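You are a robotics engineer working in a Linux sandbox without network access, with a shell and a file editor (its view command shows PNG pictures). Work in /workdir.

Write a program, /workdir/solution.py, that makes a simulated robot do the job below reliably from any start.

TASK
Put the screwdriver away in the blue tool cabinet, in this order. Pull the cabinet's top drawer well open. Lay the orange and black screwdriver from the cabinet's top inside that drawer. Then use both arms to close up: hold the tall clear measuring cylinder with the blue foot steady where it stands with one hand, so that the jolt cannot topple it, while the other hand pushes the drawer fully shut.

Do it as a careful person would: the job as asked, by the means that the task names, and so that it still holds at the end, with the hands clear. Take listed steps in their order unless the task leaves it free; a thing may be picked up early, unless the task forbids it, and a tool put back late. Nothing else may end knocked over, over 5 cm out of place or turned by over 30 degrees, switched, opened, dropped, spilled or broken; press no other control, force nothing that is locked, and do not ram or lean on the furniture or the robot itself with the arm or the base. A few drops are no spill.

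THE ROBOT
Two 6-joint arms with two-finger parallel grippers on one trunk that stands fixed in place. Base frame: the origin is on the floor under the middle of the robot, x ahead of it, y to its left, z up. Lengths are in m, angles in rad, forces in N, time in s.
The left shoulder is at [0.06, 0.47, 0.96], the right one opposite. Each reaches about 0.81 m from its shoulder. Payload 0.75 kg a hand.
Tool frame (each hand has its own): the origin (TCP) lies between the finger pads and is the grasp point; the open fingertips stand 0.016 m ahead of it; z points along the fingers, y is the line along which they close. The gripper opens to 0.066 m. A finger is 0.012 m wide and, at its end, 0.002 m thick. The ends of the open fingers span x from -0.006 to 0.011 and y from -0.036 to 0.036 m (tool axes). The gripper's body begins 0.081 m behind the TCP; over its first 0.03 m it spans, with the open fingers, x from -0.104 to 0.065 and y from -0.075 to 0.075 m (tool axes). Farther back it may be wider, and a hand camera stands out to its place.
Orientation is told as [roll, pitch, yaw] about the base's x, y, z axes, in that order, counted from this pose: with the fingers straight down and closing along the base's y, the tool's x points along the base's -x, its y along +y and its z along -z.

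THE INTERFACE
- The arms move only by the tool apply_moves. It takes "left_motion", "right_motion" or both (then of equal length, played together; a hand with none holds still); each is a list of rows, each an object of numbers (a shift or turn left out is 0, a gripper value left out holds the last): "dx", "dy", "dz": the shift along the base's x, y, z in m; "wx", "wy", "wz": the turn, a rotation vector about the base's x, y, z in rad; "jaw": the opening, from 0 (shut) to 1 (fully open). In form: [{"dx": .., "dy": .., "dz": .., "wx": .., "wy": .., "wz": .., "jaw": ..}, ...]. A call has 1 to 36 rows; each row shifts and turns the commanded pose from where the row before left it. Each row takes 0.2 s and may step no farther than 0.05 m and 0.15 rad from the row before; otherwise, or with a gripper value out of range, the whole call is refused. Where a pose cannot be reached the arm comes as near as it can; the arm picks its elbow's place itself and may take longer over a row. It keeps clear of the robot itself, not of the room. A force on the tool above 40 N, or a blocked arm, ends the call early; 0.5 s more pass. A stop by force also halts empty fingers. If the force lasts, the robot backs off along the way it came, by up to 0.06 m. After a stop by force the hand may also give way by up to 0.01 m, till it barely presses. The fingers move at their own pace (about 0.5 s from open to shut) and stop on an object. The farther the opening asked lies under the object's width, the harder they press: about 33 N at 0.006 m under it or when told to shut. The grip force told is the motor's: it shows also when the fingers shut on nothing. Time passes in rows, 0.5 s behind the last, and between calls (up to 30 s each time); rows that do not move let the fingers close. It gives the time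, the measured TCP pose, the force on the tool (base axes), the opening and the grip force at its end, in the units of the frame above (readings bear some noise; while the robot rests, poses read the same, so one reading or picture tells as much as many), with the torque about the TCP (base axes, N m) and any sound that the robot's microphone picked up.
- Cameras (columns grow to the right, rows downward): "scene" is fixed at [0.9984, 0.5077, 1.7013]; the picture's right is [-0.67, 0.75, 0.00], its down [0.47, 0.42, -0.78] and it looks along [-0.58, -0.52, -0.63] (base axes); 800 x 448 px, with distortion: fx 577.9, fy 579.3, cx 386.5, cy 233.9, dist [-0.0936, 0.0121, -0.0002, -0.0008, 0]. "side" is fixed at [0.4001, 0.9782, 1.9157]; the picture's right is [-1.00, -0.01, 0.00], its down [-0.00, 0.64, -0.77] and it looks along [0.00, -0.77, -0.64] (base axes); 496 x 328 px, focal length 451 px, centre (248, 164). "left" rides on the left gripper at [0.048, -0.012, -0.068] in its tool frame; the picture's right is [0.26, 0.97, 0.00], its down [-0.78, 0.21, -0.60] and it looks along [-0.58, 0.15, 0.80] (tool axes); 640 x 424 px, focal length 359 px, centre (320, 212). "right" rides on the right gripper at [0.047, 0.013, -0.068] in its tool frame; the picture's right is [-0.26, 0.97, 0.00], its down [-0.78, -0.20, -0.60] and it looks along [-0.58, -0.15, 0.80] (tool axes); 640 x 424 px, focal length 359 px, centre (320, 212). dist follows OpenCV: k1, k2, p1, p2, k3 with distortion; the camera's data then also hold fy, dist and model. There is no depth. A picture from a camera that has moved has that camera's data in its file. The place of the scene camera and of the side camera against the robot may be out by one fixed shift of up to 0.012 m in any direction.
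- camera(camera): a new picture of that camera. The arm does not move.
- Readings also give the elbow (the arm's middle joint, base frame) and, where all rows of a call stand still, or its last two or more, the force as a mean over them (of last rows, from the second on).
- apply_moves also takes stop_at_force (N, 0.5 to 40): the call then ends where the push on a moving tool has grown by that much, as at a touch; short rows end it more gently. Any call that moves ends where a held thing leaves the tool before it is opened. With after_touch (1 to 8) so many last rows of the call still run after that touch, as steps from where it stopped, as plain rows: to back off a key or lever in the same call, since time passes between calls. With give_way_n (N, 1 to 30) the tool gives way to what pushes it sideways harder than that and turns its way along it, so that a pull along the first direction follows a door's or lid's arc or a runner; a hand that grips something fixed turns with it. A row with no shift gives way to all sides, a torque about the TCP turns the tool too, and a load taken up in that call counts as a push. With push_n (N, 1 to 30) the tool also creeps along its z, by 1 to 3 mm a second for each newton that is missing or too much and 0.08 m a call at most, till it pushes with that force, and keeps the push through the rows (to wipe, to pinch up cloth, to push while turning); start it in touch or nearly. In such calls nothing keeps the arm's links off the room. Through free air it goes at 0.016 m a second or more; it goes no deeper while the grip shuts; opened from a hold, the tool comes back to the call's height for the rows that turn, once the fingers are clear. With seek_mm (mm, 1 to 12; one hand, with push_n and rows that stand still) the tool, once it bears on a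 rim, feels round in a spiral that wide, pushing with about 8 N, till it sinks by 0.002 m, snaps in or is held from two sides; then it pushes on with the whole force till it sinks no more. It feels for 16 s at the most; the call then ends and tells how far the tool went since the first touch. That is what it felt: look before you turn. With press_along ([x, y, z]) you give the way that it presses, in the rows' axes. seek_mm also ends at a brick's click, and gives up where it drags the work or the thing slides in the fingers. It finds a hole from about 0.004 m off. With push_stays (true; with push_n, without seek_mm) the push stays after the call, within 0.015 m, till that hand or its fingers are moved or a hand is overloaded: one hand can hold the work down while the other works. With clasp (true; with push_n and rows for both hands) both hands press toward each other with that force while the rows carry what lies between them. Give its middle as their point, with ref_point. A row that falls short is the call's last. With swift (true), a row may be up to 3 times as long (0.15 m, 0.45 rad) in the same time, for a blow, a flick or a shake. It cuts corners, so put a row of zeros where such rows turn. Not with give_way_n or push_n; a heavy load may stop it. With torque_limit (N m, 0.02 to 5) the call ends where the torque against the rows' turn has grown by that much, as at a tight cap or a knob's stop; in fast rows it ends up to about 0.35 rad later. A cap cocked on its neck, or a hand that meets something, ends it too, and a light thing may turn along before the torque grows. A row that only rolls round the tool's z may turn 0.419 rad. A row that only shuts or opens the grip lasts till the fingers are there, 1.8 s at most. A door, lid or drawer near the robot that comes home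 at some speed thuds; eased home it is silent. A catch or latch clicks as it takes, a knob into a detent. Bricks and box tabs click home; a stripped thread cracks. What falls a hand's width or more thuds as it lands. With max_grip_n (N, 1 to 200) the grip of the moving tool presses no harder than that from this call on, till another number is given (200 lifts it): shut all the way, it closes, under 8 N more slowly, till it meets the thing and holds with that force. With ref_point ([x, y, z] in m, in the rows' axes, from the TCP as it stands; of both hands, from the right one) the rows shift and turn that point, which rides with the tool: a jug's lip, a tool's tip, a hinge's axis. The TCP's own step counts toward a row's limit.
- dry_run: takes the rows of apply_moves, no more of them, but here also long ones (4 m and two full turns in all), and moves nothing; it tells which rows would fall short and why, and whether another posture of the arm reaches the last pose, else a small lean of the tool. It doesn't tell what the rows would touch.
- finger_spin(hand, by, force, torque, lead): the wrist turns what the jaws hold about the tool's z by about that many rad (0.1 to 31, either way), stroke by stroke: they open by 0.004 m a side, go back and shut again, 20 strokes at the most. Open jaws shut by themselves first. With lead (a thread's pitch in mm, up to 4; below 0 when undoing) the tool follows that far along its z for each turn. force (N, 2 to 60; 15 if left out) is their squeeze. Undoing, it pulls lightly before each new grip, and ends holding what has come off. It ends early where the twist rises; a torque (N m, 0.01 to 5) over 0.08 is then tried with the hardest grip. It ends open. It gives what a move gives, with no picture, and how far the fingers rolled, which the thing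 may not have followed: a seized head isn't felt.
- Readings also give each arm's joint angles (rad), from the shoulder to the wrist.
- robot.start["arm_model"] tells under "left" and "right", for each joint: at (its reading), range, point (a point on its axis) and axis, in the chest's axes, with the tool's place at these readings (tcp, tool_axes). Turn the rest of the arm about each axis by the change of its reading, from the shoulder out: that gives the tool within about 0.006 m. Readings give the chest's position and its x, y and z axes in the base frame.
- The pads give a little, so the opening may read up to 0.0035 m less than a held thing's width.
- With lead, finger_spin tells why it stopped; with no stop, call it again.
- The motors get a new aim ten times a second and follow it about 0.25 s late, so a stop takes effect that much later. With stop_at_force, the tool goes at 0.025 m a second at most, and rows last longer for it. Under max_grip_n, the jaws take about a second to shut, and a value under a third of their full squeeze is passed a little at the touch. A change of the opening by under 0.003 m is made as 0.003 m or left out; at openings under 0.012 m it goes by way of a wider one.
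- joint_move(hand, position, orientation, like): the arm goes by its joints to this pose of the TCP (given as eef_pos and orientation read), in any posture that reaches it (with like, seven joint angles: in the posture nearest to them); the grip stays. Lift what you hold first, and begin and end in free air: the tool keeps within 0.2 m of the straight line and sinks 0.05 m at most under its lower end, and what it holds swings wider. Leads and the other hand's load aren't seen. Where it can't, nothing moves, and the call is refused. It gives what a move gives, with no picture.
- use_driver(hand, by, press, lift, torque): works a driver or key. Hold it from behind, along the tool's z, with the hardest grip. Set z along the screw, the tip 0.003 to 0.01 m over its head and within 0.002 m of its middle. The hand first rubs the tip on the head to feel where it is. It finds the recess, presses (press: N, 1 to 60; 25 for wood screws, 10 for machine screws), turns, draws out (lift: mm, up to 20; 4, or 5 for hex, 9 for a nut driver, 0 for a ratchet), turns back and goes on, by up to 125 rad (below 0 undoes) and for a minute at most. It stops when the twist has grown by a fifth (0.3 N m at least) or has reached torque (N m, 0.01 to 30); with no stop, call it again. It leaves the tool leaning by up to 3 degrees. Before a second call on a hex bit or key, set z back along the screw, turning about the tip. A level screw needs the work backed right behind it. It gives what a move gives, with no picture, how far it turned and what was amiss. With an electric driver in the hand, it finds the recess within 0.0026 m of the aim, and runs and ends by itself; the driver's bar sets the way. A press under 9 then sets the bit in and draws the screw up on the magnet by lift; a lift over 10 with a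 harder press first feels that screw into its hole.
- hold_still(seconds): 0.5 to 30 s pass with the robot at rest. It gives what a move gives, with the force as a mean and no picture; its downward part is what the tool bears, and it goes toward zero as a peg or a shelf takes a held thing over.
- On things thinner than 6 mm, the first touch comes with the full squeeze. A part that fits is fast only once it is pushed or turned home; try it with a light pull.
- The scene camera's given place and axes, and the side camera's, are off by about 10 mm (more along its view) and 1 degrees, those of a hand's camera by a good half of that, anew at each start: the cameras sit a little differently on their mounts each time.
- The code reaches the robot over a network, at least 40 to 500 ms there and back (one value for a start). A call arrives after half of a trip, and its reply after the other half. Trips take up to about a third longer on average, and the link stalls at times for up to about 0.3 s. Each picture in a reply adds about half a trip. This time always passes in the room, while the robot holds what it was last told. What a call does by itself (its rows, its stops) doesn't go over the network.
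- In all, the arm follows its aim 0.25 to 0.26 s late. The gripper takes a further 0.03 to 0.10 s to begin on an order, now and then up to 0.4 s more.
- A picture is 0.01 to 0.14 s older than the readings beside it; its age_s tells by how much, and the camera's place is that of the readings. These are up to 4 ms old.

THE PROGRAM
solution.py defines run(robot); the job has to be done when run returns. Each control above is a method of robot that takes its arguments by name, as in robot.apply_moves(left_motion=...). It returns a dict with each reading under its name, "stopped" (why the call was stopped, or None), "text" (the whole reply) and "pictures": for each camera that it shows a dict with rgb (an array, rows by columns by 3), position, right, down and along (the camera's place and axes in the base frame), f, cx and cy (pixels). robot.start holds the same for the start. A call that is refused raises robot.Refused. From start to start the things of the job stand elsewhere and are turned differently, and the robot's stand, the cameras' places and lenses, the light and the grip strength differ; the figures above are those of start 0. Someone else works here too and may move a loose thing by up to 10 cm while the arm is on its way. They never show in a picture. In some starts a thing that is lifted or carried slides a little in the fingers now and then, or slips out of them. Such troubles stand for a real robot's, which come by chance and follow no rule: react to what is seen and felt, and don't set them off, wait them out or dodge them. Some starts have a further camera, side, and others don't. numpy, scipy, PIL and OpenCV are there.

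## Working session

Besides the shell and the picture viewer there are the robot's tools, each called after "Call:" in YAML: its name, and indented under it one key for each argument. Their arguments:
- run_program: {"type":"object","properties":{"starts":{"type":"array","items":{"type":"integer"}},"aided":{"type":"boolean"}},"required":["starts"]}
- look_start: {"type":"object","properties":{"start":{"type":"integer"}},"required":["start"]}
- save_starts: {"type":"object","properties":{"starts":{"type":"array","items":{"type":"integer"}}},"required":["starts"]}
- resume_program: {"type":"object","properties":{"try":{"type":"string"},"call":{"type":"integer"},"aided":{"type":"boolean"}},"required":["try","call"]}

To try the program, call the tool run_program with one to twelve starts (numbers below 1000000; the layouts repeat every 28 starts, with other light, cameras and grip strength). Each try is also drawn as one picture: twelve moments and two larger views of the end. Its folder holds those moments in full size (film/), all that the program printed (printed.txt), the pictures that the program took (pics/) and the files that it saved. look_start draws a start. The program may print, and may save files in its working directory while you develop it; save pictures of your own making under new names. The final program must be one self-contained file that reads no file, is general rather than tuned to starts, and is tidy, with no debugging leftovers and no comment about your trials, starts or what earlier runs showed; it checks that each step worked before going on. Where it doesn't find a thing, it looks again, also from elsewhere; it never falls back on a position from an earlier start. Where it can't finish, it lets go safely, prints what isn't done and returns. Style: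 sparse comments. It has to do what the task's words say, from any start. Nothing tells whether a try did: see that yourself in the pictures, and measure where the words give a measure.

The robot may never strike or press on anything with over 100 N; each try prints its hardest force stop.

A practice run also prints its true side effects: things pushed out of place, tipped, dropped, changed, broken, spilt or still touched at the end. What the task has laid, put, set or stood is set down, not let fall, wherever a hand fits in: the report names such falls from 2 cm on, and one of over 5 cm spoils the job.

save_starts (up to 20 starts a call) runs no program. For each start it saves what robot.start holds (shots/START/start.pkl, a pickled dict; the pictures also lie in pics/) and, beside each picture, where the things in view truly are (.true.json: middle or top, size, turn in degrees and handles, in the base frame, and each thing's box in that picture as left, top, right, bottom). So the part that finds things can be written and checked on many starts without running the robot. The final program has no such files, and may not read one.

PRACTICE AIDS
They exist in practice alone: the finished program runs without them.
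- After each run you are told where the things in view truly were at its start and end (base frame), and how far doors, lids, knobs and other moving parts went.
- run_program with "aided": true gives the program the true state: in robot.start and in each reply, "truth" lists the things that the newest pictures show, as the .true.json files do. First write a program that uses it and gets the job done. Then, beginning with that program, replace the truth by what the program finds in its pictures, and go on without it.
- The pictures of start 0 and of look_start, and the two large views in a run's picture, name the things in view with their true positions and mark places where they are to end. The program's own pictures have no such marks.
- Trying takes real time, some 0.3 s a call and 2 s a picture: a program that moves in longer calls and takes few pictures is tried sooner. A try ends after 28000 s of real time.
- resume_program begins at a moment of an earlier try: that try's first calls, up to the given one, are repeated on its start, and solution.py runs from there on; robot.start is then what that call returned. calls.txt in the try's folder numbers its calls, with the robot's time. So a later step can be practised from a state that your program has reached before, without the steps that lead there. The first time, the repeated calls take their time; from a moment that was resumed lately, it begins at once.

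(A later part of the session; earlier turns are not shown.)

```bash
cd /workdir && cat src/e_arm.py; cat /tmp/slip.py; cat /tmp/ed.py
```

```text
# ---------------------------------------------------------------- the arms
# Joints: waist, shoulder, elbow, forearm roll, wrist pitch, hand roll. The pitch's sign is the wrist's `branch`.

UPPER_ARM, FOREARM, HAND, KINK, FULL_JAW = 0.3058, 0.300, 0.1997, 0.1962, 0.066
LOWEST = np.array([-2.9, -1.7, 0.45, -2.95, -1.75, -2.95])
HIGHEST = np.array([2.9, 1.17, 3.0, 2.95, 2.1, 2.95])
BENT = 0.54  # with the wrist farther out, the joints' friction can read as the force at which the robot stops
OFFSET_SPREAD = np.r_[np.array([1.2, 0.8, 0.8, 3.0, 1.6, 2.2]) * DEG, [0.0025] * 3]
PLAY = np.diag([0.0018] * 3 + [0.4 * DEG] * 3) ** 2

# Balls (x, y, z, radius) in tool axes that cover a shut finger and the rest of a hand.
FINGER = np.array([[-0.001, 0.001, 0.015, 0.001], [0.009, 0.001, 0.015, 0.001], [0.002, 0.004, 0.001, 0.007],
                   [0.001, 0.008, -0.018, 0.013], [-0.001, 0.014, -0.048, 0.021]])
PALM = np.array([[0.052, 0, -0.072, 0.018], [0.035, 0, -0.09, 0.02], [-0.082, 0, -0.103, 0.031], [-0.04, 0, -0.1, 0.026],
                 [0.01, 0, -0.125, 0.042], [0, 0, -0.165, 0.038]] + [[0, y, -0.093, 0.024] for y in (-0.056, -0.02, 0.02, 0.056)])
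FINGER_BALLS = 2 * len(FINGER)


def joint_lag(q, way):
    """How far the soft joints stand from their aim after moving up (1), down (-1) or not at all (0)."""
    lever = max(UPPER_ARM * math.sin(q[1] + KINK) + FOREARM * math.sin(q[1] + q[2]), 0.15)
    sag = np.array([0, 0.049 * lever + 0.0015, 0.010, 0, 0, 0])
    friction = np.array([0.004, 0.049 * lever - 0.0015, 0.013, 0.008, 0.006, 0.008])
    return sag - 0.9 * way * friction


class Link:
    """The robot with its newest readings."""

    def __init__(self, robot):
        self.robot, self.readings = robot, robot.start
        self.arms = [Arm(self, name) for name in ('left', 'right')]

    def call(self, control, **arguments):
        """False if the call was stopped; that eases both arms' aim."""
        self.readings = getattr(self.robot, control)(**arguments)
        if self.readings['stopped']:
            for arm in self.arms:
                arm.command = arm.joints - joint_lag(arm.joints, 0)
        return not self.readings['stopped']


class Arm:
    """One arm; its poses are true ones, that is, readings corrected by six joint offsets and a shift."""

    def __init__(self, link, name):
        side = 1 if name == 'left' else -1
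        self.link, self.name, self.side = link, name, side
        self.shoulder, self.signs = np.array([0.06, 0.47 * side, 0.96]), np.array([-side, 1, 1, -side, 1, -side])
        self.command = self.joints - joint_lag(self.joints, 0)
        self.offsets, self.certainty = np.zeros(9), np.diag(OFFSET_SPREAD ** -2)
        self.load = np.zeros((0, 4))
        view = View(link.readings['pictures'][name])
        axes = Rotation.from_euler('xyz', self.reading('orientation')).as_matrix() @ DOWN
        self.mount = self.told_mount = ((view.place - self.reading('eef_pos')) @ axes, view.axes @ axes)
        self.palm = PALM.copy()
        self.palm[0, 1] = self.mount[0][1]

    def reading(self, what):
        return self.link.readings[f'{self.name}_{what}']

    @property
    def joints(self):
        return np.delete(self.reading('joint angles'), 2) * self.signs

    @property
    def width(self):
        return self.reading('width')

    def chain(self, q):
        """Elbow, wrist, TCP and tool axes as the motors would read them."""
        q = np.moveaxis(q, -1, 0)
        upper, fore = (rot_z(q[0]) @ rot_y(q[1] + bend) for bend in (KINK, q[2]))
        axes = fore @ rot_z(q[3]) @ rot_y(q[4]) @ rot_z(q[5])
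        elbow = self.shoulder + UPPER_ARM * upper[..., 2]
        wrist = elbow + FOREARM * fore[..., 2]
        return elbow, wrist, wrist + HAND * axes[..., 2], axes

    def pose(self, q=None):
        tcp, axes = self.chain((self.joints if q is None else q) + self.offsets[:6])[2:]
        return tcp + self.offsets[6:], axes

    def error(self, offsets):
        """The shift and turn from the hand's pose as read to the one that these offsets give."""
        (tcp, axes), (true_tcp, true_axes) = self.chain(self.joints)[2:], self.chain(self.joints + offsets[:6])[2:]
        return np.r_[true_tcp + offsets[6:] - tcp, turn_between(axes, true_axes)]

    def doubt(self):
        effect = slopes(self.error, self.offsets)
        return effect @ np.linalg.solve(self.certainty, effect.T) + PLAY

    def learn(self, error, evidence):
        """Renews the offsets by the hand's error as an aligned view of its camera has it."""
        effect, surprise = slopes(self.error, self.offsets), np.linalg.solve(self.doubt(), error - self.error(self.offsets))
        self.offsets = self.offsets + np.linalg.solve(self.certainty, effect.T @ surprise)
        self.certainty = self.certainty + effect.T @ np.linalg.solve(np.eye(6) + evidence @ PLAY, evidence) @ effect

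    def solve(self, tcp, axes, branch, span=math.inf):
        """Joints for a pose, out of range if it is too far; the pose is drawn in till the wrist lies within `span`."""
        wrist = tcp - self.offsets[6:] - HAND * axes[..., 2] - self.shoulder
        out = np.minimum(np.hypot(wrist[..., 0], wrist[..., 1]), np.sqrt(excess(span ** 2 - wrist[..., 2] ** 2)))
        slope, far = np.arctan2(out, wrist[..., 2]), np.hypot(out, wrist[..., 2])
        upper, fore = (slope + way * np.arccos(np.clip((a * a + far * far - b * b) / (2 * a * far), -1, 1))
                       for way, a, b in ((-1, UPPER_ARM, FOREARM), (1, FOREARM, UPPER_ARM)))
        m = inverted(rot_z(bearing(wrist)) @ rot_y(fore)) @ axes
        return np.stack([bearing(wrist), upper - KINK, fore - upper + KINK - 5 * excess(far - UPPER_ARM - FOREARM),
                         np.arctan2(branch * m[..., 1, 2], branch * m[..., 0, 2]),
                         branch * np.arccos(m[..., 2, 2].clip(-1, 1)),
                         np.arctan2(branch * m[..., 2, 1], -branch * m[..., 2, 0])], -1) - self.offsets[:6]

    def balls(self, q, width):
        """Middles and radii of balls that cover the fingers, the hand, the arm and its load, in that order."""
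        elbow, wrist, tcp, axes = self.chain(q + self.offsets[:6])
        fingers = FINGER[:, :3] + np.multiply.outer(width, [0, 0.5, 0])[..., None, :]
        tool = [tcp[..., None, :] + part @ inverted(axes)
                for part in (fingers, fingers * [1, -1, 1], self.palm[:, :3], self.load[:, :3])]
        links = [wrist + share * (elbow - wrist) for share in np.linspace(0, 1, 9)] + [(elbow + self.shoulder) / 2]
        middles = np.concatenate(tool[:3] + [np.stack(links, -2), tool[3]], -2) + self.offsets[6:]
        return middles, np.r_[FINGER[:, 3], FINGER[:, 3], PALM[:, 3], [0.04, 0.04], [0.035] * 7, 0.05, self.load[:, 3]]

    def play(self, rows, **options):
        return all(self.link.call('apply_moves', **{self.name + '_motion': rows[first:first + 36]}, **options)
                   for first in range(0, len(rows), 36))

    def steer(self, commands):
        """Takes the arm's aim through these joint values, a row or more for each."""
        rows = []
        for command in commands:
            (here, now), (there, then) = self.chain(self.command)[2:], self.chain(command)[2:]
            step, self.command = np.r_[there - here, turn_between(now, then)], command
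            count = int(max(np.linalg.norm(step[:3]) / 0.045, np.linalg.norm(step[3:]) / 0.14)) + 1
            rows += [dict(zip(('dx', 'dy', 'dz', 'wx', 'wy', 'wz'), (step / count).tolist()))] * count
        return self.play(rows)

    def relax(self):
        """Puts the aim where the joints' friction bears no load, so that the arm does not creep."""
        self.steer([self.joints - joint_lag(self.joints, np.array([0, 0.2, 0, 0, 0, 0]))])

    def sink(self, height):
        """Lowers the tool to a height by the shoulder alone, leaning it lightly on what lies in the way."""
        tcp = self.pose()[0]
        command = self.joints - joint_lag(self.joints, np.array([0, 1, 0, 0, 0, 0]))
        command[1] += (tcp[2] - height) / math.dist(tcp[:2], self.shoulder[:2])
        self.steer(line(self.command, command, 5)[1:])

    def creep(self, direction, distance):
        """Goes on from a move in the same direction, in tiny steps, till something bears against the tool."""
        tcp, axes = self.pose(self.command)
        running = np.dot(self.reading('wrist_force'), direction)
        for gone in np.arange(0, distance, 0.0007) + 0.0007:
            moved = self.steer([self.solve(tcp + gone * direction, axes, np.sign(self.command[4]))])
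            if not moved or np.dot(self.reading('wrist_force'), direction) < running - 7:
                break

    def follow(self, path, touching=False):
        """Leads the joints along a path, with an aim that makes up for their lag."""
        anchor, way, commands = self.joints, np.zeros(6), []
        lag = anchor - self.command
        for q in path:
            going = abs(q - anchor) > 0.002
            way, anchor = np.where(going, np.sign(q - anchor), way), np.where(going, q, anchor)
            lag = np.where(going, joint_lag(q, way), lag)
            commands.append(anchor - lag)
        finished = self.steer(commands)
        if finished and not touching:
            self.command = np.where(way != 0, self.joints - joint_lag(self.joints, way), self.command)
        return finished

    def glide(self, tcp, axes, pace, touching=False):
        """Moves the tool in a straight line, `pace` metres a row; False if it was stopped."""
        here, now = self.pose()
        swing = turn_between(now, axes)
        shares = np.linspace(0, 1, int(max(math.dist(here, tcp), np.linalg.norm(swing) / 4) / pace) + 2)[1:, None]
        path = self.solve(here + shares * (tcp - here), Rotation.from_rotvec(shares * swing).as_matrix() @ now,
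                          np.sign(self.joints[4]), span=0.603)
        return self.follow(np.unwrap(np.vstack([self.joints, path]), axis=0)[1:], touching)

    def press_on(self, tcp, axes, pace):
        """Glides to a pose in touch with something, anew if the joints' friction sets off a stop."""
        return any(self.glide(tcp, axes, pace, touching=True) for _ in range(3))

    def reach(self, tcp, axes, pace, within=0.003, rise=0.004):
        """Glides to a pose in free air and corrects what is left, sideways and in height; False if not close."""
        target = np.array(tcp)
        for _ in range(4):
            self.glide(target, axes, pace)
            miss = self.pose()[0] - tcp
            if math.hypot(*miss[:2]) < within and abs(miss[2]) < rise:
                break
            target[2] = tcp[2] + miss[2] * (abs(miss[2]) < rise)
        return math.hypot(*miss[:2]) < within + 0.005 and abs(miss[2]) < rise + 0.005

    def back_off(self, shift, pace=0.012):
        tcp, axes = self.pose()
        return self.reach(*self.pose(self.solve(tcp + shift, axes, 1, span=0.59)), pace, 0.015, 0.02)

    def swing(self, goal, splits=4):
        """Goes to a posture by the joints, in shorter stretches if the robot refuses."""
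        start = self.joints
        command = goal - joint_lag(goal, np.sign(goal - start) * (abs(goal - start) > 0.02))
        tcp, axes = self.chain(command)[2:]
        try:
            if self.link.call('joint_move', hand=self.name, position=tcp.tolist(),
                              orientation=Rotation.from_matrix(axes @ DOWN).as_euler('xyz').tolist(),
                              like=np.insert(command * self.signs, 2, 0).tolist()):
                self.command = command
        except self.link.robot.Refused:
            if splits:
                self.swing((start + goal) / 2, splits - 1)
                self.swing(goal, splits - 1)
            else:
                self.follow(line(start, goal, 5)[1:])

    def set_jaw(self, width, stages=1, force=200):
        """Opens or shuts the fingers, leaving out narrow stages, at which they would go to and fro; False if stopped."""
        widths = [w for w in np.linspace(self.width, width, stages + 1)[1:-1] if w > 0.013] + [width]
        return self.play([{'jaw': float(min(w / FULL_JAW, 1))} for w in widths] + [{'dx': 0.0}] * 2, max_grip_n=force)

    def open_jaw(self, width, stages=1):
        for _ in range(4):
            if self.set_jaw(width, stages):
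                break

_lay, _S = Job.lay_driver, [0]
def _slip(self, lay):
    if not _S[0]:
        _S[0] = 1; arm = lay.arm
        legs = self.world.route(arm, lay.postures[0])
        k = int(abs(self.robot.start['right_eef_pos'][1]) * 1e4) % 3
        goals = legs if k == 0 else legs[:-1] + [(arm.joints + legs[0]) / 2] * (len(legs) == 1) if k == 1 else legs + [lay.postures[1]]
        for goal in goals: self.carry(arm, goal)
        _log('SLIP', k, arm.pose()[0]); arm.set_jaw(arm.width + 0.02); arm.set_jaw(0)
    return _lay(self, lay)
Job.lay_driver = _slip
def sub(f,a,b):
    s=open(f).read(); assert s.count(a)==1,(f,a,s.count(a)); open(f,'w').write(s.replace(a,b))
def cut(f,a,b,new):
    s=open(f).read(); i=s.index(a); j=s.index(b,i) if b else len(s); open(f,'w').write(s[:i]+new+s[j:])
P,J,A='src/f_plan.py','src/g_job.py','src/e_arm.py'
```

```bash
cd /workdir && cat src/a_geom.py src/b_view.py src/z_dev.py; ls; ls runs 2>/dev/null | tail -30
```

```text
"""Put the screwdriver into the cabinet's top drawer, then shut it while holding the cylinder."""
import contextlib
import copy
import math
from collections import namedtuple

import cv2
import numpy as np
from scipy.optimize import least_squares
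from scipy.spatial.transform import Rotation

UP = np.array([0.0, 0.0, 1.0])
DOWN = np.diag([-1.0, 1.0, -1.0])
DEG = math.pi / 180


class Trouble(Exception):
    """A step that cannot be finished."""


# ---------------------------------------------------------------- geometry

def unit(v):
    v = np.asarray(v, float)
    return v / np.linalg.norm(v, axis=-1, keepdims=True)


def wrap(angle):
    return (angle + math.pi) % (2 * math.pi) - math.pi


def excess(value):
    return np.maximum(value, 0)


def level(angle):
    return np.stack([np.cos(angle), np.sin(angle), np.zeros_like(angle)], -1)


def bearing(v):
    return np.arctan2(v[..., 1], v[..., 0])


def about(i, j, angle):
    """Rotation matrices that turn axis i toward axis j."""
    matrix = np.zeros(np.shape(angle) + (3, 3)) + np.eye(3)
    matrix[..., i, i] = matrix[..., j, j] = np.cos(angle)
    matrix[..., j, i], matrix[..., i, j] = np.sin(angle), -np.sin(angle)
    return matrix


def rot_x(angle):
    return about(1, 2, angle)


def rot_y(angle):
    return about(2, 0, angle)


def rot_z(angle):
    return about(0, 1, angle)


def inverted(axes):
    return np.swapaxes(axes, -1, -2)


def apply(axes, vectors):
    return (axes @ vectors[..., None])[..., 0]


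def turn(vector):
    return cv2.Rodrigues(np.asarray(vector, float))[0]


def turn_between(a, b):
    return Rotation.from_matrix(b @ a.T).as_rotvec()


def aim(heading, dip, roll=0.0):
    """Tool axes for fingers that point `dip` under the horizon."""
    return rot_z(heading) @ rot_y(math.pi / 2 + dip) @ rot_z(roll)


def line(a, b, count):
    return np.linspace(np.asarray(a, float), np.asarray(b, float), count)


def slopes(function, x):
    return np.stack([function(x + step) - function(x) for step in 1e-5 * np.eye(len(x))], 1) / 1e-5


def whitener(doubt):
    """The matrix that turns errors of this covariance into standard deviations."""
    return np.linalg.inv(np.linalg.cholesky(doubt))


def optimise(cost, low, high, seed=None):
    """The cheapest parameters between the bounds, and their cost; with a seed, only near that."""
    random, low, high = np.random.default_rng(0), np.array(low, float), np.array(high, float)
    samples = random.uniform(low, high, (4000, len(low))) if seed is None else np.array([seed])
    for spread in ((0.15, 0.1, 0.07, 0.045, 0.03) if seed is None else ()) + (0.015, 0.015, 0.006):
        best = samples[np.argsort(cost(samples))[:15]]
        others = random.choice(best, 500) + random.normal(size=(500, len(low))) * spread * (high - low)
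        samples = np.vstack([best, others.clip(low, high)])
    costs = cost(samples)
    return samples[np.argmin(costs)], costs.min()

# ---------------------------------------------------------------- pictures

class View:
    """A picture with its camera; `axes` has the rows right, down, along."""

    def __init__(self, picture):
        self.rgb = np.asarray(picture['rgb'])[..., :3].astype(np.float32)
        self.place = np.array(picture['position'], float)
        self.axes = Rotation.from_matrix([picture[k] for k in ('right', 'down', 'along')]).as_matrix()
        self.focal = np.array([picture['f'], picture.get('fy', picture['f'])], float)
        self.centre = np.array([picture['cx'], picture['cy']], float) - 0.5
        self.dist = np.array(picture.get('dist', np.zeros(5)), float)
        self.pivot = self.place.copy()
        self.error, self.weight = np.zeros(6), 1.0
        self.doubt = np.diag([0.012] * 3 + [1.0 * DEG] * 3) ** 2
        self.free = np.ones(self.rgb.shape[:2], np.float32)
        r, g, b = cv2.split(cv2.GaussianBlur(self.rgb, (0, 0), 0.8))
        self.light = np.log(r + g + b + 15)
        self.blue = (b - r) / (b + r + 16)
        self.orange = (r - g) / (r + g + 16) * np.interp(r, (190, 230), (1, 2.5)).astype(np.float32)  # glare pales it

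    def pixels(self, q):
        """Pixels of points given in the camera's axes; far outside for those it cannot see."""
        depth = np.maximum(q[..., 2], 1e-4)
        x, y = q[..., 0] / depth, q[..., 1] / depth
        k1, k2, p1, p2, k3 = self.dist
        r2 = np.minimum(x * x + y * y, 2.0)
        gain = 1 + r2 * (k1 + r2 * (k2 + r2 * k3))
        x, y = (x * gain + 2 * p1 * x * y + p2 * (r2 + 2 * x * x),
                y * gain + 2 * p2 * x * y + p1 * (r2 + 2 * y * y))
        return np.clip(np.stack([x, y], -1) * self.focal + self.centre, -9000, 9000)

    def pose(self, error=None):
        """The camera's place and axes after a shift and a turn about the pivot."""
        error = self.error if error is None else error
        swing = turn(error[3:])
        return self.pivot + error[:3] + swing @ (self.place - self.pivot), self.axes @ swing.T

    def project(self, points, error=None):
        place, axes = self.pose(error)
        return self.pixels((np.asarray(points) - place) @ axes.T)

    def on_plane(self, pixels, height):
        flat = (np.asarray(pixels, float).reshape(-1, 1, 2) - self.centre) / self.focal
        flat = cv2.undistortPoints(flat, np.eye(3), self.dist).reshape(-1, 2)
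        place, axes = self.pose()
        rays = np.c_[flat, np.ones(len(flat))] @ axes
        return place + rays * ((height - place[2]) / np.minimum(rays[:, 2], -1e-3))[:, None]

    def sees(self, points):
        return sample(self.free, self.project(points)) > 0.5


def sample(image, pixels):
    """Image values at any array of pixels; 0 outside."""
    flat = np.asarray(pixels, np.float32).reshape(-1, 2)
    padded = np.zeros((len(flat) // 1024 + 1, 1024, 2), np.float32)
    padded.reshape(-1, 2)[:len(flat)] = flat
    values = cv2.remap(image, padded, None, cv2.INTER_LINEAR, borderValue=0)
    return values.reshape(-1)[:len(flat)].reshape(np.shape(pixels)[:-1])


def find_steps(image, free, pixels, normals, reach):
    """Along each normal, the offset and height of the strongest rise in the image."""
    offsets = np.arange(-reach - 2, reach + 2.1, 0.5)
    spots = pixels[:, None] + offsets[:, None] * normals[:, None]
    values, usable = sample(image, spots), sample(free, spots) > 0.99
    rise = (values[:, 6:] - values[:, :-6]) * (usable[:, 6:] & usable[:, :-6])
    offsets = offsets[3:-3]
    best = np.argmax((rise * (1 - 0.4 * (offsets / reach) ** 2))[:, 1:-1], axis=1) + 1
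    before, peak, after = (rise[np.arange(len(rise)), best + k] for k in (-1, 0, 1))
    fine = np.clip((after - before) / np.maximum(2 * (2 * peak - before - after), 1e-6), -1, 1)
    return offsets[best] + 0.5 * fine, peak * (np.minimum(before, after) > 0)


def edge_normals(project, points, tangents, outward):
    """Pixels of edge points, and picture normals that point to the side `outward` leads to."""
    pixels = project(points)
    along = project(points + 1e-3 * tangents) - pixels + 1e-9
    normals = unit(along[:, ::-1] * [1, -1])
    side = np.sum((project(points + 1e-3 * outward) - pixels) * normals, axis=1)
    return pixels, normals * np.where(side < 0, -1, 1)[:, None]



# ================= development logging (not part of the final program)
import pickle, traceback, time as _time
np.set_printoptions(precision=3, suppress=True, linewidth=220)
_LOG, _REC, _N = [], [], [0]
def _log(*a): _LOG.append(' '.join(str(x) for x in a))
def _short(r):
    if isinstance(r, Grasp): return f'{r.arm.name} cost {r.cost:.1f} {r.choice} tcp {r.tcp}'
    if isinstance(r, Sighting): return f'{r.pose[:2].round(4)} yaw {wrap(r.pose[2]) / DEG:.1f} z {r.surface} m {r.match:.2f}'
    if isinstance(r, Cabinet): return f'{r.origin[:2].round(4)} {r.yaw / DEG:.2f}'
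    if isinstance(r, list) and r and isinstance(r[0], np.ndarray): return f'{len(r)} legs'
    return r if isinstance(r, (bool, float, np.bool_, type(None))) else ''
def _wrapf(name):
    f = globals()[name]
    def g(*a, **k):
        r = f(*a, **k); _log('   ', name, _short(r)); return r
    globals()[name] = g
for _n in ('find_driver', 'find_cylinder', 'measure_opening', 'plan_pull', 'plan_lay', 'plan_rake', 'plan_hold', 'calibrate_mount'): _wrapf(_n)
def _wrapm(cls, name):
    f = getattr(cls, name)
    def g(self, *a, **k):
        _log('>>', name); r = f(self, *a, **k); _log('<<', name, _short(r)); return r
    setattr(cls, name, g)
for _n in ('survey', 'open_drawer', 'approach_driver', 'pick_driver', 'rake_driver', 'lay_driver', 'hold_cylinder', 'push_drawer', 'release_cylinder', 'close_up'): _wrapm(Job, _n)
_call = Link.call
def _c(self, control, **kw):
    h = kw.get('hand') or ('left' if 'left_motion' in kw else 'right')
    try: r = _call(self, control, **kw)
    except Exception as e:
        _log('REFUSED', control, h, e); _N[0] += 1; raise
    _N[0] += 1; d = self.readings
    snd = ['HEARD', d['heard']] if 'heard' in d else []
    _log(f"{_N[0]:3d} t{d['time']:6.1f} {control[:5]} {h[0]} n{len(kw.get(h + '_motion', [])):2d}", np.array(d[h + '_eef_pos']).round(4).tolist(), 'F', d[h + '_wrist_force'], 'w', d[h + '_width'], d[h + '_grip_force'], 'STOP ' + str(d['stopped'])[:110] if d['stopped'] else '', *snd)
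    _REC.append(('call', _N[0], control, kw, {k: v for k, v in d.items() if k != 'pictures'}))
    return r
Link.call = _c
_glide = Arm.glide
def _g(self, tcp, axes, pace, touching=False):
    r = _glide(self, tcp, axes, pace, touching); p, R = self.pose()
    _log('        miss', ((p - tcp) * 1000).round(1), 'deg', round(np.linalg.norm(turn_between(R, axes)) / DEG, 1), 'touch' if touching else '', 'q', self.joints.round(2)); return r
Arm.glide = _g
_sink = Arm.sink
def _s(self, height):
    z = self.pose()[0][2]; _sink(self, height); _log('        sink from', round((z - height) * 1000, 1), 'to', round((self.pose()[0][2] - height) * 1000, 1))
Arm.sink = _s
_carry = Job.carry
def _k(job, self, goal):
    r = _carry(job, self, goal); _log('        carry miss', ((self.pose()[0] - self.pose(goal)[0]) * 1000).round(1), 'dq', (self.joints - goal).round(3), 'q', self.joints.round(2)); return r
Job.carry = _k
_pic = Job.picture
def _p(self, camera):
    v = _pic(self, camera); _N[0] += 1; v.tag = f'{_N[0]:03d}_{camera}'; _REC.append(('view', v)); return v
Job.picture = _p
_adopt = Job.adopt_error
def _a(self, arm, view):
    _adopt(self, arm, view); _log('    error', view.tag, (view.error[:3] * 1000).round(1), (view.error[3:] / DEG).round(1), 'off', (arm.offsets[:6] / DEG).round(1), (arm.offsets[6:] * 1000).round(1), 'left', ((view.error - arm.error(arm.offsets)) * ([1000] * 3 + [1 / DEG] * 3)).round(1))
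Job.adopt_error = _a
_init = Job.__init__
_J = []
def _i(self, robot): _init(self, robot); _J.append(self)
Job.__init__ = _i
_run = run
def run(robot):
    try: _run(robot)
    except Exception:
        _log(traceback.format_exc()); print(traceback.format_exc()[-600:])
    finally:
        j = _J[0]; _log('cabinet', _short(j.world.cabinet), 'shut', j.shut_fronts)
        open('log.txt', 'w').write('\n'.join(_LOG) + '\n')
        out = []
        for r in _REC:
            if r[0] == 'view':
                v = r[1]; r = ('view', {k: x for k, x in v.__dict__.items() if k not in ('rgb', 'light', 'blue', 'orange', 'free')}, cv2.imencode('.png', (v.free * 255).astype(np.uint8))[1])
            out.append(r)
        c = j.world.cabinet
        pickle.dump((out, c and (*c.origin[:2], c.yaw)), open('rec.pkl', 'wb'))
build.sh
dev.py
exp
fitcab.py
fitfing.py
fixedcams.pkl
handviews.pkl
lags.py
mont.py
mounts.pkl
peek.py
pics
reach.py
runs
sec.sh
shots
slope.py
solution.py
src
start0
tab.py
testalign.py
testfind.py
testfixed.py
testplan.py
016_start173
016_start174
016_start175
016_start176
016_start179
017_start183
017_start184
017_start185
017_start186
017_start187
017_start188
017_start189
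017_start190
017_start191
017_start193
018_start166
019_start198
019_start199
019_start205
019_start206
019_start208
019_start210
019_start220
019_start222
020_start224
020_start227
020_start230
020_start233
020_start236
020_start240
```

```bash
cd /workdir && cat src/c_cab.py src/d_find.py
```

```text
def edge_set(edges):
    """Points, tangents and outward directions of edges given as (from, to, outward, count)."""
    rows = [np.c_[line(a, b, n + 2)[1:-1], np.tile(np.r_[unit(np.subtract(b, a)), out], (n, 1))]
            for a, b, out, n in edges]
    return np.split(np.vstack(rows), 3, axis=1)


def distance_to(mask):
    return cv2.distanceTransform((~mask).astype(np.uint8), cv2.DIST_L2, 3)


# ---------------------------------------------------------------- hand cameras

def finger_outline(width, side):
    """Corners of a finger's outline in tool axes: root, three at the tip, root."""
    y = width / 2
    return np.array([[-0.011, y + 0.0028, -0.014], [-0.001, y + 0.0002, 0.016], [0.0086, y + 0.0002, 0.016],
                     [0.0086, y + 0.0024, 0.016], [0.0129, y + 0.0104, -0.004]]) * [1, side, 1]


def calibrate_mount(view, width):
    """Corrects a view given in tool axes by the dark fingers in it; False if they do not show."""
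    edges = []
    for side in (-1, 1):
        c = finger_outline(width, side)
        edges += [(c[0], c[1], (-1, -side, 0), 12), (c[1], c[2], (0, -side, 1), 8), (c[3], c[4], (1, side, 1), 12)]
    points, tangents, outward = edge_set(edges)
    _, normals = edge_normals(view.project, points, tangents, outward)
    steps = np.arange(-0.021, 0.0211, 0.0015)
    shifts = np.stack(np.meshgrid(steps, steps, steps), -1).reshape(-1, 3)
    spots, soft = view.project(points - shifts[:, None]), cv2.GaussianBlur(view.light, (0, 0), 3)
    contrast = (sample(soft, spots + 5 * normals) - sample(soft, spots - 5 * normals)).clip(-1, 1)
    error = np.r_[shifts[np.argmax(contrast.mean(1))], 0, 0, 0]
    spread = np.array([0.008] * 3 + [0.2 * DEG] * 3)
    for reach in (12, 6, 4):
        pixels, normals = edge_normals(lambda p: view.project(p, error), points, tangents, outward)
        offsets, heights = find_steps(view.light, view.free, pixels, normals, reach)
        found, good = pixels + offsets[:, None] * normals, heights > 0.2
        fit = least_squares(lambda e: np.r_[np.sum((view.project(points, e) - found) * normals, 1) * good, e / spread],
                            error, loss='soft_l1', x_scale=spread)
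        error = fit.x
    if np.mean(good & (abs(fit.fun[:-6]) < 2.5)) < 0.75:
        return False
    view.error = error
    return True


def mask_fingers(view, tcp, axes, width):
    for side in (-1, 1):
        c = view.project(tcp + finger_outline(width, side) @ axes.T)
        shape = [c[1] + 900 * unit(c[0] - c[1]), c[1], c[2], c[3], c[3] + 900 * unit(c[4] - c[3])]
        shape = np.array(shape, np.int32)
        cv2.fillPoly(view.free, [shape], 0)
        cv2.polylines(view.free, [shape], True, 0, 13)


# ---------------------------------------------------------------- the cabinet
# Cabinet axes: x out along the drawer's travel, y along its pull, origin under the shut pull's middle.

TOP = 0.960
RIM_TOP, RIM_WIDTH = 0.9695, 0.011
FACE, BACK, HALF_WIDTH = -0.030, -0.492, 0.3405
PULL_HEIGHT, PULL_TOP, PULL_ROOT = 0.912, 0.926, -0.035
DRAWER_FLOOR, DRAWER_HALF_WIDTH, DRAWER_FRONT, TRAVEL = 0.852, 0.300, -0.051, 0.38


def rim_sides(inset):
    """Ends and outward direction of the four sides of the top, `inset` inside its outline."""
    front, back, half = FACE - inset, BACK + inset, HALF_WIDTH - inset
    return [(np.array(a), np.array(b), np.array(out, float)) for a, b, out in (
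        ((front, -half, 0), (front, half, 0), (1, 0, 0)), ((back, -half, 0), (back, half, 0), (-1, 0, 0)),
        ((front, half, 0), (back, half, 0), (0, 1, 0)), ((front, -half, 0), (back, -half, 0), (0, -1, 0)))]


def rim_ring(inset, height, count):
    return np.vstack([line(a, b, count) for a, b, _ in rim_sides(inset)]) + height * UP


class Cabinet:
    def __init__(self, x, y, yaw):
        self.origin, self.axes = np.array([x, y, 0.0]), rot_z(yaw)
        self.yaw, self.out = yaw, level(yaw)

    def to_base(self, points):
        return self.origin + np.asarray(points) @ self.axes.T

    def to_own(self, points):
        return (np.asarray(points) - self.origin) @ self.axes

    def has_on_top(self, points):
        x, y, _ = self.to_own(points).T
        return (x > BACK) & (x < FACE + 0.005) & (abs(y) < HALF_WIDTH)

    def has_in_drawer(self, points, opening):
        x, y, _ = self.to_own(points).T
        return (x > BACK + opening) & (x < DRAWER_FRONT + opening) & (abs(y) < DRAWER_HALF_WIDTH)

    def rim_edges(self, eye):
        """The rim's edges that are seen from `eye`, in cabinet axes, with the blue on their outward side."""
        eye, edges = self.to_own(eye), []
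        for a, b, out in rim_sides(RIM_WIDTH):
            if (eye - a) @ out < 0:
                lift = RIM_TOP * UP + RIM_WIDTH * out
                edges += [(a + TOP * UP, b + TOP * UP, out, 40), (a + lift, b + lift, -out, 20)]
            else:
                edges.append((a + RIM_TOP * UP, b + RIM_TOP * UP, out, 40))
        return edge_set(edges)


def paint_maps(view):
    """Distances in pixels to the nearest blue paint and to the nearest dark grey."""
    return distance_to(view.blue > 0.17), distance_to((view.blue < 0.1) & (view.light < math.log(400)))


def rim_cost(view, maps, paint_pixels, mat_pixels, limit):
    cost = 0
    for distances, pixels in zip(maps, (paint_pixels, mat_pixels)):
        seen = sample(view.free, pixels)
        cost = cost + (seen * np.minimum(sample(distances, pixels) / limit, 1) + 0.35 * (1 - seen)).mean(-1)
    return cost


def guess_cabinets(view):
    """A few places and turns on the floor at which the rim roughly fits the picture."""
    maps = paint_maps(view)
    paint = rim_ring(RIM_WIDTH / 2, RIM_TOP, 12)
    mat = np.vstack([rim_ring(inset, TOP, 4) for inset in (0.04, 0.15)])
    middle = np.array([(FACE + BACK) / 2, 0, 0])
    grid = np.stack(np.meshgrid(np.arange(0.35, 1.25, 0.025), np.arange(-0.75, 0.76, 0.025), [0]), -1).reshape(-1, 1, 3)
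    fits, guesses = [], []
    for yaw in np.arange(90, 270, 5) * DEG:
        spots = [view.project(grid + (p - middle) @ rot_z(yaw).T) for p in (paint, mat)]
        cost = rim_cost(view, maps, *spots, 14)
        fits += [(cost[k], grid[k, 0], yaw) for k in np.argsort(cost)[:20]]
    for _, centre, yaw in sorted(fits, key=lambda fit: fit[0]):
        yaw += math.pi * (level(yaw) @ centre > 0)
        guess = Cabinet(*(centre - rot_z(yaw) @ middle)[:2], yaw)
        if all(np.linalg.norm(guess.origin - g.origin) + 0.3 * abs(wrap(yaw - g.yaw)) > 0.12 for g in guesses):
            guesses.append(guess)
            if len(guesses) == 4:
                break
    return guesses


def search_view(view, cabinet, doubt):
    """Coarse search for the camera error that lays the rim onto the blue in the picture."""
    maps, random = paint_maps(view), np.random.default_rng(0)
    rings = (rim_ring(RIM_WIDTH / 2, RIM_TOP, 20), np.vstack([rim_ring(d, TOP, 12) for d in (0.024, 0.05)]))
    rings = [cabinet.to_base(ring) - view.pivot for ring in rings]
    middle, scatter, whiten = view.error, 2.25 * doubt, whitener(doubt)
    for limit in (30, 20, 14, 10, 7, 5, 4):
        errors = random.multivariate_normal(middle, scatter, 700)
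        swings = Rotation.from_rotvec(errors[:, 3:]).as_matrix()
        spots = [view.pixels(((ring - errors[:, None, :3]) @ swings + view.pivot - view.place) @ view.axes.T)
                 for ring in rings]
        cost = rim_cost(view, maps, *spots, limit) + 0.002 * np.sum(apply(whiten, errors - view.error) ** 2, 1)
        elite = errors[np.argsort(cost)[:50]]
        middle, scatter = elite.mean(0), 1.3 * np.cov(elite.T)
    view.error = middle


def trace_rim(view, cabinet, reach):
    """Rim points with the pixels and normals at which they were found, and how many were in sight."""
    points, tangents, outward = cabinet.rim_edges(view.place)
    pixels, normals = edge_normals(lambda p: view.project(cabinet.to_base(p)), points, tangents, outward)
    offsets, heights = find_steps(view.blue, view.free, pixels, normals, reach)
    good = heights > 0.09
    return points[good], (pixels + offsets[:, None] * normals)[good], normals[good], np.sum(sample(view.free, pixels))


def rim_misfit(view, error, cabinet, trace):
    points, pixels, normals, _ = trace
    return np.sum((view.project(cabinet.to_base(points), error) - pixels) * normals, 1)


def soften(misfit, scale):
    return np.sign(misfit) * np.sqrt(np.log1p((misfit / scale) ** 2)) * 0.6


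def align(view, cabinet, slack=0.0):
    """Corrects the view's camera by the cabinet's rim; False, and unchanged, if the rim does not fit."""
    doubt = view.doubt + np.diag([slack, slack, 0, 0, 0, slack]) ** 2
    first, whiten, best = view.error, whitener(doubt), (0, None)
    for search in (True, False):
        view.error = first
        if search:
            search_view(view, cabinet, doubt)
        for reach in (10, 6, 4, 3):
            trace = trace_rim(view, cabinet, reach)
            view.error = least_squares(
                lambda e: np.r_[soften(rim_misfit(view, e, cabinet, trace), reach / 2.5), whiten @ (e - first)],
                view.error, x_scale=0.01, max_nfev=15).x
        fitting = np.sum(abs(rim_misfit(view, view.error, cabinet, trace)) < 1.5)
        score = fitting - np.sum((whiten @ (view.error - first)) ** 2)
        if score > best[0] and fitting > max(15, 0.45 * trace[3]):
            best = (score, view.error)
            if fitting > 0.7 * trace[3]:
                break
    view.error = first if best[1] is None else best[1]
    return best[1] is not None


def rim_evidence(view, cabinet):
    """How firmly the rim fixes an aligned view's error, as an inverse covariance."""
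    trace = trace_rim(view, cabinet, 3)
    fitting = abs(rim_misfit(view, view.error, cabinet, trace)) < 1.5
    effect = slopes(lambda e: rim_misfit(view, e, cabinet, trace), view.error)[fitting]
    return effect.T @ effect * 12 / max(len(effect), 40)


def settle_cabinet(views, cabinet):
    """The cabinet's pose that asks the least error of all these aligned views together."""
    traces = [trace_rim(view, cabinet, 3) for view in views]
    whiten = np.array([whitener(view.doubt) for view in views])

    def misfit(x):
        moved, errors = Cabinet(*x[:3]), x[3:].reshape(-1, 6)
        rims = [soften(rim_misfit(v, e, moved, t), 1.2) for v, e, t in zip(views, errors, traces)]
        return np.concatenate(rims + list(apply(whiten, errors)))

    start = np.concatenate([[*cabinet.origin[:2], cabinet.yaw]] + [view.error for view in views])
    x = least_squares(misfit, start, x_scale=0.01, max_nfev=60).x
    for view, error in zip(views, x[3:].reshape(-1, 6)):
        view.error = error
    return Cabinet(*x[:3])


def locate_cabinet(views, guesses):
    """Of the guesses, refined, the one whose rim is found best in the views; None if none is found."""
    best = (0, None, None)
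    for cabinet in guesses:
        trials = [copy.copy(view) for view in views]
        aligned = [view for view in trials if align(view, cabinet, 0.04)]
        if aligned:
            cabinet = settle_cabinet(aligned, cabinet)
            traces = [(view, trace_rim(view, cabinet, 3)) for view in aligned]
            score = sum(np.sum(abs(rim_misfit(v, v.error, cabinet, t)) < 1.5) - 0.5 * t[3] for v, t in traces)
            if score > best[0]:
                best = (score, cabinet, aligned)
    return best[1:]


def measure_opening(views, cabinet, low, high):
    """How far the top drawer is out, by the edge between its blue front and its bright pull; None if unseen."""
    openings, total = np.arange(low, high, 0.001), 0
    edge = line((PULL_ROOT, -0.26, PULL_TOP), (PULL_ROOT, 0.26, PULL_TOP), 40)
    for view in views:
        spots = [view.project(cabinet.to_base(edge + (openings + d)[:, None, None] * [1, 0, 0])) for d in (-0.003, 0.003)]
        rise = sample(view.light, spots[1]) - sample(view.light, spots[0])
        fade = sample(view.blue, spots[0]) - sample(view.blue, spots[1])
        seen = sample(view.free, spots[0]) * sample(view.free, spots[1])
        total = total + np.mean(seen * np.tanh(rise.clip(0)) * np.tanh(4 * fade.clip(0)), 1)
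    return openings[np.argmax(total)] if np.max(total) > 0.08 else None


# ---------------------------------------------------------------- the loose things
# A pose on a level surface is (x, y, yaw). The screwdriver's starts in its handle and points to its tip.

AXIS_HEIGHT, AXIS_SLOPE = 0.015, 0.05
BUTT, TIP = -0.047, 0.157
CAP = ((BUTT, 0), (BUTT, 0.008), (-0.044, 0.013), (-0.038, 0.016), (-0.029, 0.0165))
COLLAR = ((0.033, 0.0125), (0.042, 0.013), (0.051, 0.013), (0.057, 0.009), (0.057, 0.003))
FOOT_RADIUS, FOOT_HEIGHT, TUBE_RADIUS, TUBE_HEIGHT = 0.043, 0.006, 0.021, 0.26


def facets(profiles, count=14):
    """Middles and normals, as long as their area, of the facets of shapes turned about x."""
    angles = np.arange(count) * 2 * math.pi / count
    spokes, along = np.c_[np.zeros(count), np.cos(angles), np.sin(angles)], np.array([1.0, 0, 0])
    middles, normals = [], []
    for profile in profiles:
        for (s0, r0), (s1, r1) in zip(profile, profile[1:]):
            middles.append(along * (s0 + s1) / 2 + spokes * (r0 + r1) / 2)
            normals.append((spokes * (s1 - s0) - along * (r1 - r0)) * math.pi * (r0 + r1) / count)
    return np.vstack(middles), np.vstack(normals)


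ORANGE_FACETS = facets((CAP, COLLAR))
Sighting = namedtuple('Sighting', 'pose surface match')


def posed(poses, points, height):
    """Points of a thing in the base frame, for each of many poses."""
    c, s = np.cos(poses[:, 2:]), np.sin(poses[:, 2:])
    x, y, z = np.transpose(points)
    return np.stack([poses[:, :1] + c * x - s * y, poses[:, 1:2] + s * x + c * y, height + z + 0 * c], -1)


def climb(score, pose, step):
    """The best pose near the given one, and its score."""
    moves = np.stack(np.meshgrid(*[(0, -1, 1)] * 3), -1).reshape(-1, 3) * [1, 1, 20]
    for _ in range(60):
        scores = score(pose + step * moves)
        best = np.argmax(scores)
        pose = pose + step * moves[best]
        step *= 1 if best else 0.5
        if step < 2e-4:
            break
    return pose, scores[best]


def driver_score(view, height):
    """Scores poses by how well the orange ends and the bright shaft match this view; about 1 at best."""
    orange = cv2.GaussianBlur(np.clip((view.orange - 0.17) / 0.06, -1, 1), (0, 0), 1.0) * view.free
    eye, (middles, normals) = view.pose()[0], ORANGE_FACETS
    middles, shaft = (p @ rot_y(AXIS_SLOPE).T for p in (middles, line((0.065, 0, 0), (0.135, 0, 0), 12)))

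    def score(poses):
        points = posed(poses, middles, height)
        facing = np.sum(posed(poses * [0, 0, 1], normals, 0) * unit(eye - points), -1).clip(0)
        ends = np.sum(facing * sample(orange, view.project(points)), 1) / 1.25e-3
        spots = [view.project(posed(poses, shaft + [0, side, 0], height)) for side in (0, -0.009, 0.009)]
        on, left, right = (sample(view.light, s) for s in spots)
        seen = np.prod([sample(view.free, s) for s in spots], 0)
        return ends + 0.5 * np.mean(seen * (on - np.maximum(left, right)).clip(0, 0.4), 1) / 0.4
    return score


def orange_spots(view, cabinet, opening):
    """The places of orange patches, by the height of the surface that they lie on."""
    _, _, stats, middles = cv2.connectedComponentsWithStats(((view.orange > 0.2) & (view.free > 0.5)).astype(np.uint8))
    areas = stats[:, cv2.CC_STAT_AREA]
    middles = middles[[k for k in np.argsort(-areas) if k and areas[k] >= 6]]
    if not len(middles):
        return {}
    high, low = (view.on_plane(middles, surface + AXIS_HEIGHT) for surface in (TOP, DRAWER_FLOOR))
    on_top = cabinet.has_on_top(high)
    return {TOP: high[on_top][:4], DRAWER_FLOOR: low[~on_top & cabinet.has_in_drawer(low, opening)][:4]}


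def find_driver(views, cabinet, opening, known=None):
    """The screwdriver on the top or in the drawer, or None; where the views allow it, as already known."""
    spots, fits = [orange_spots(view, cabinet, opening) for view in views], []
    for surface in (TOP, DRAWER_FLOOR):
        scores = [driver_score(view, surface + AXIS_HEIGHT) for view in views]
        starts = np.array([(*(spot - s * level(yaw))[:2], yaw) for found in spots for spot in found.get(surface, ())
                           for s in (-0.039, 0.045) for yaw in np.arange(72) * 5 * DEG])
        if not len(starts):
            continue

        def total(poses):
            return sum(view.weight * score(poses).clip(-0.1) for view, score in zip(views, scores))

        starts, seeds = starts[np.argsort(-total(starts))], []
        for _ in range(4):
            seeds.append((starts[0], 1.0))
            starts = starts[abs(wrap(starts[:, 2] - starts[0, 2])) > 25 * DEG]
        if known and known.surface == surface:
            seeds.append((known.pose, 1.35))
        for seed, favour in seeds:
            pose, value = climb(total, seed, 0.004)
            fits.append((value * favour, Sighting(pose, surface, sum(score(pose[None])[0].clip(0) for score in scores))))
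    best = max(fits, key=lambda fit: fit[0])[1] if fits else None
    return best if best and best.match > 0.45 else None


def foot_score(view, mat):
    """Scores poses by the rise of blue across the outline of the cylinder's six-sided foot; 1 at best, below 0 on bare mat."""
    tints = sample(view.blue, view.project(mat)[view.sees(mat)])
    blue = cv2.GaussianBlur(np.maximum(view.blue, float(np.median(tints)) + 0.05 if len(tints) else 0.05), (0, 0), 1.0)
    corners = [level(k * 60 * DEG) for k in range(7)]
    outline = np.vstack([line(a, b, 9)[:-1] for a, b in zip(corners, corners[1:])])
    rings = np.vstack([outline * (FOOT_RADIUS + d) for d in (-0.008, -0.002, 0.002, 0.008)])

    def score(poses):
        spots = view.project(posed(poses, rings, TOP + FOOT_HEIGHT / 2))
        far_in, near_in, near_out, far_out = np.split(sample(blue, spots), 4, axis=1)
        seen = np.prod(np.split(sample(view.free, spots), 4, axis=1), 0)
        return np.mean(seen * (np.tanh((far_in - far_out) / 0.08) + np.tanh((near_in - near_out) / 0.08) - 0.5), 1) / 1.5
    return score


def find_cylinder(views, cabinet, known=None):
    """The cylinder's foot on the cabinet's top, or None; away from its known place it has to show clearly."""
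    grid = np.stack(np.meshgrid(np.arange(BACK + 0.04, FACE - 0.035, 0.01), np.arange(-0.3, 0.305, 0.01), [TOP]), -1)
    grid = cabinet.to_base(grid.reshape(-1, 3))
    scores = [foot_score(view, grid) for view in views]
    around = grid + 0.025 * level(np.arange(6) * 60 * DEG)[:, None]
    grid = grid[np.any([np.sum(sample(view.blue, view.project(around)) > 0.07, 0) >= 2 for view in views], 0)]
    if not len(grid):
        return None

    def total(poses):
        return sum(view.weight * score(poses) for view, score in zip(views, scores))

    starts = np.vstack([grid * [1, 1, 0] + [0, 0, yaw * DEG] for yaw in (0, 20, 40)])
    fits = [climb(total, start, 0.004) for start in starts[np.argsort(-total(starts))[:3]]]
    pose = max(fits, key=lambda fit: fit[1])[0]
    seen = Sighting(pose, TOP, sum(score(pose[None])[0] for score in scores))
    return seen if seen.match > (0.3 if known and not has_moved(known, seen, 0.13) else 0.5) else None


def has_moved(old, new, distance):
    return old.surface != new.surface or math.dist(old.pose[:2], new.pose[:2]) > distance
```

```bash
cd /workdir && cat sec.sh; grep -n -E "SLIP|>> |<< |plan_|find_driver" runs/020_start236/log.txt | sed -n 1,200p | cut -c1-200 | grep -v plan_rake | sed -n 20,90p; cat /tmp/t1.py
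```

```text
#!/bin/bash
# sec.sh dir from to : part of a log
awk "/$2/{p=1} p{print} /$3/{if(p&&!/$2/)exit}" $1/log.txt | grep -v "find_cylinder\|cost [23][0-9][0-9]\." | cut -c1-${4:-150}
108:    find_driver [ 0.312 -0.056] yaw 140.0 z 0.852 m 2.22
111:    plan_lay left cost 0.6 [0.079 0.111 1.507 0.   ] tcp [0.392 0.17  0.869]
113:>> approach_driver
120:    find_driver [ 0.296 -0.074] yaw 138.3 z 0.852 m 1.09
123:<< approach_driver None
125:    find_driver [ 0.297 -0.065] yaw 136.0 z 0.852 m 0.97
128:    plan_lay left cost 0.4 [ 0.079  0.186  1.508 -0.013] tcp [0.339 0.112 0.873]
129:>> approach_driver
135:    find_driver [ 0.3  -0.06] yaw 138.9 z 0.852 m 1.25
139:    find_driver [ 0.301 -0.064] yaw 139.1 z 0.852 m 1.14
142:<< approach_driver None
144:    find_driver [ 0.303 -0.059] yaw 139.7 z 0.852 m 1.64
147:    plan_lay left cost 0.4 [0.079 0.101 3.233 0.018] tcp [0.319 0.091 0.869]
148:>> approach_driver
154:    find_driver [ 0.301 -0.059] yaw 138.9 z 0.852 m 1.36
158:    find_driver [ 0.299 -0.065] yaw 137.1 z 0.852 m 1.24
161:<< approach_driver None
163:    find_driver [ 0.303 -0.059] yaw 139.7 z 0.852 m 1.43
166:    plan_lay left cost 0.4 [ 0.079  0.188  1.524 -0.007] tcp [0.336 0.111 0.87 ]
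167:>> approach_driver
173:    find_driver [ 0.301 -0.059] yaw 139.1 z 0.852 m 1.39
177:    find_driver [ 0.299 -0.064] yaw 137.4 z 0.852 m 1.19
180:<< approach_driver None
182:    find_driver [ 0.303 -0.06 ] yaw 139.4 z 0.852 m 1.46
185:    plan_lay left cost 0.4 [0.081 0.099 3.238 0.013] tcp [0.32  0.094 0.87 ]
186:>> approach_driver
192:    find_driver [ 0.3   -0.059] yaw 139.1 z 0.852 m 1.29
196:    find_driver [ 0.299 -0.064] yaw 137.7 z 0.852 m 1.22
199:<< approach_driver None
201:    find_driver [ 0.303 -0.059] yaw 139.7 z 0.852 m 1.37
204:    plan_lay left cost 0.4 [ 0.078  0.188  1.518 -0.003] tcp [0.338 0.111 0.87 ]
205:>> approach_driver
210:    find_driver [ 0.301 -0.059] yaw 139.1 z 0.852 m 1.40
214:    find_driver [ 0.299 -0.064] yaw 138.0 z 0.852 m 1.19
217:<< approach_driver None
219:    find_driver [ 0.303 -0.06 ] yaw 139.7 z 0.852 m 1.41
222:    plan_lay left cost 0.4 [ 0.079  0.185  1.499 -0.021] tcp [0.34  0.113 0.87 ]
223:>> approach_driver
228:    find_driver [ 0.301 -0.059] yaw 139.1 z 0.852 m 1.47
232:    find_driver [ 0.298 -0.065] yaw 136.8 z 0.852 m 1.20
235:<< approach_driver None
237:    find_driver [ 0.303 -0.06 ] yaw 139.4 z 0.852 m 1.48
240:    plan_lay left cost 0.4 [ 0.078  0.186  1.505 -0.008] tcp [0.339 0.112 0.869]
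241:>> approach_driver
247:    find_driver [ 0.301 -0.059] yaw 138.9 z 0.852 m 1.29
251:    find_driver [ 0.298 -0.065] yaw 137.1 z 0.852 m 1.24
254:<< approach_driver None
256:    find_driver [ 0.303 -0.058] yaw 140.3 z 0.852 m 1.37
259:    plan_lay left cost 0.4 [ 0.079  0.186  1.508 -0.023] tcp [0.339 0.112 0.87 ]
260:>> approach_driver
265:    find_driver [ 0.301 -0.059] yaw 139.1 z 0.852 m 1.36
269:    find_driver [ 0.299 -0.063] yaw 138.3 z 0.852 m 1.18
272:<< approach_driver None
274:    find_driver [ 0.303 -0.06 ] yaw 139.4 z 0.852 m 1.45
277:    plan_lay left cost 0.4 [0.078 0.104 3.215 0.021] tcp [0.318 0.091 0.87 ]
278:>> approach_driver
284:    find_driver [ 0.301 -0.059] yaw 139.1 z 0.852 m 1.29
288:    find_driver [ 0.3   -0.063] yaw 138.6 z 0.852 m 1.20
291:<< approach_driver None
293:    find_driver [ 0.303 -0.059] yaw 139.7 z 0.852 m 1.45
296:    plan_lay left cost 0.4 [ 0.079  0.187  1.52  -0.007] tcp [0.337 0.112 0.87 ]
297:>> approach_driver
303:    find_driver [ 0.301 -0.06 ] yaw 138.9 z 0.852 m 1.30
307:    find_driver [ 0.298 -0.065] yaw 136.8 z 0.852 m 1.14
310:<< approach_driver None
312:    find_driver [ 0.303 -0.06 ] yaw 139.4 z 0.852 m 1.45
315:    plan_lay left cost 0.4 [0.08  0.1   3.236 0.025] tcp [0.319 0.093 0.87 ]
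316:>> approach_driver
322:    find_driver [ 0.301 -0.06 ] yaw 138.9 z 0.852 m 1.27
326:    find_driver [ 0.299 -0.065] yaw 137.1 z 0.852 m 1.28
329:<< approach_driver None
import sys; sys.path.insert(0,'/workdir')
from testplan import *
f=lambda g:f'{g.arm.name[0]} {g.cost:4.1f} s {g.choice[0]:.3f} a {g.choice[1]/DEG:3.0f} b {g.choice[2]/DEG:3.0f} f {g.choice[3]:.0f} d {g.choice[4]*1000:4.1f}'
def go(w):
    out=''; t0=time.time()
    for k in range(6):
        cost,g,surface,l=plan_transfer(w,k<3)
        if not g: return False,out+' NONE'
        if l is None:
            p=w.driver.pose; n=level(p[2]+math.pi/2); d=-g.choice[4]*.85*(g.axes[:,2]@n)/math.hypot(*g.axes[:2,2])*n
            out+=f' RAKE {cost:.1f} {g.choice[[1,4]]*1000} ->'; w.driver=Sighting(p+d*[1,1,0],TOP,1); continue
        out+=f(g)+f' q {g.postures[3,2]:.2f} lay {l.cost:.1f}'
        if surface!=TOP: return True,out+f' {time.time()-t0:.1f}s'
        p=w.driver.pose; h=w.cabinet.to_base([*l.choice[:2],0]); out+=f' top moved {math.dist(h[:2],p[:2]):.2f} turn {wrap(l.choice[2]-p[2])/DEG:.0f} tilt {l.choice[3]/DEG:.0f} -> '
        w.driver=Sighting(np.r_[h[:2],l.choice[2]],TOP,1)
    return False,out
if __name__=='__main__':
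  for s in range(28):
    w,arms=setup(s); w.opening=WIDE_OPEN
    print(f'{s:2d}',go(w)[1])
```

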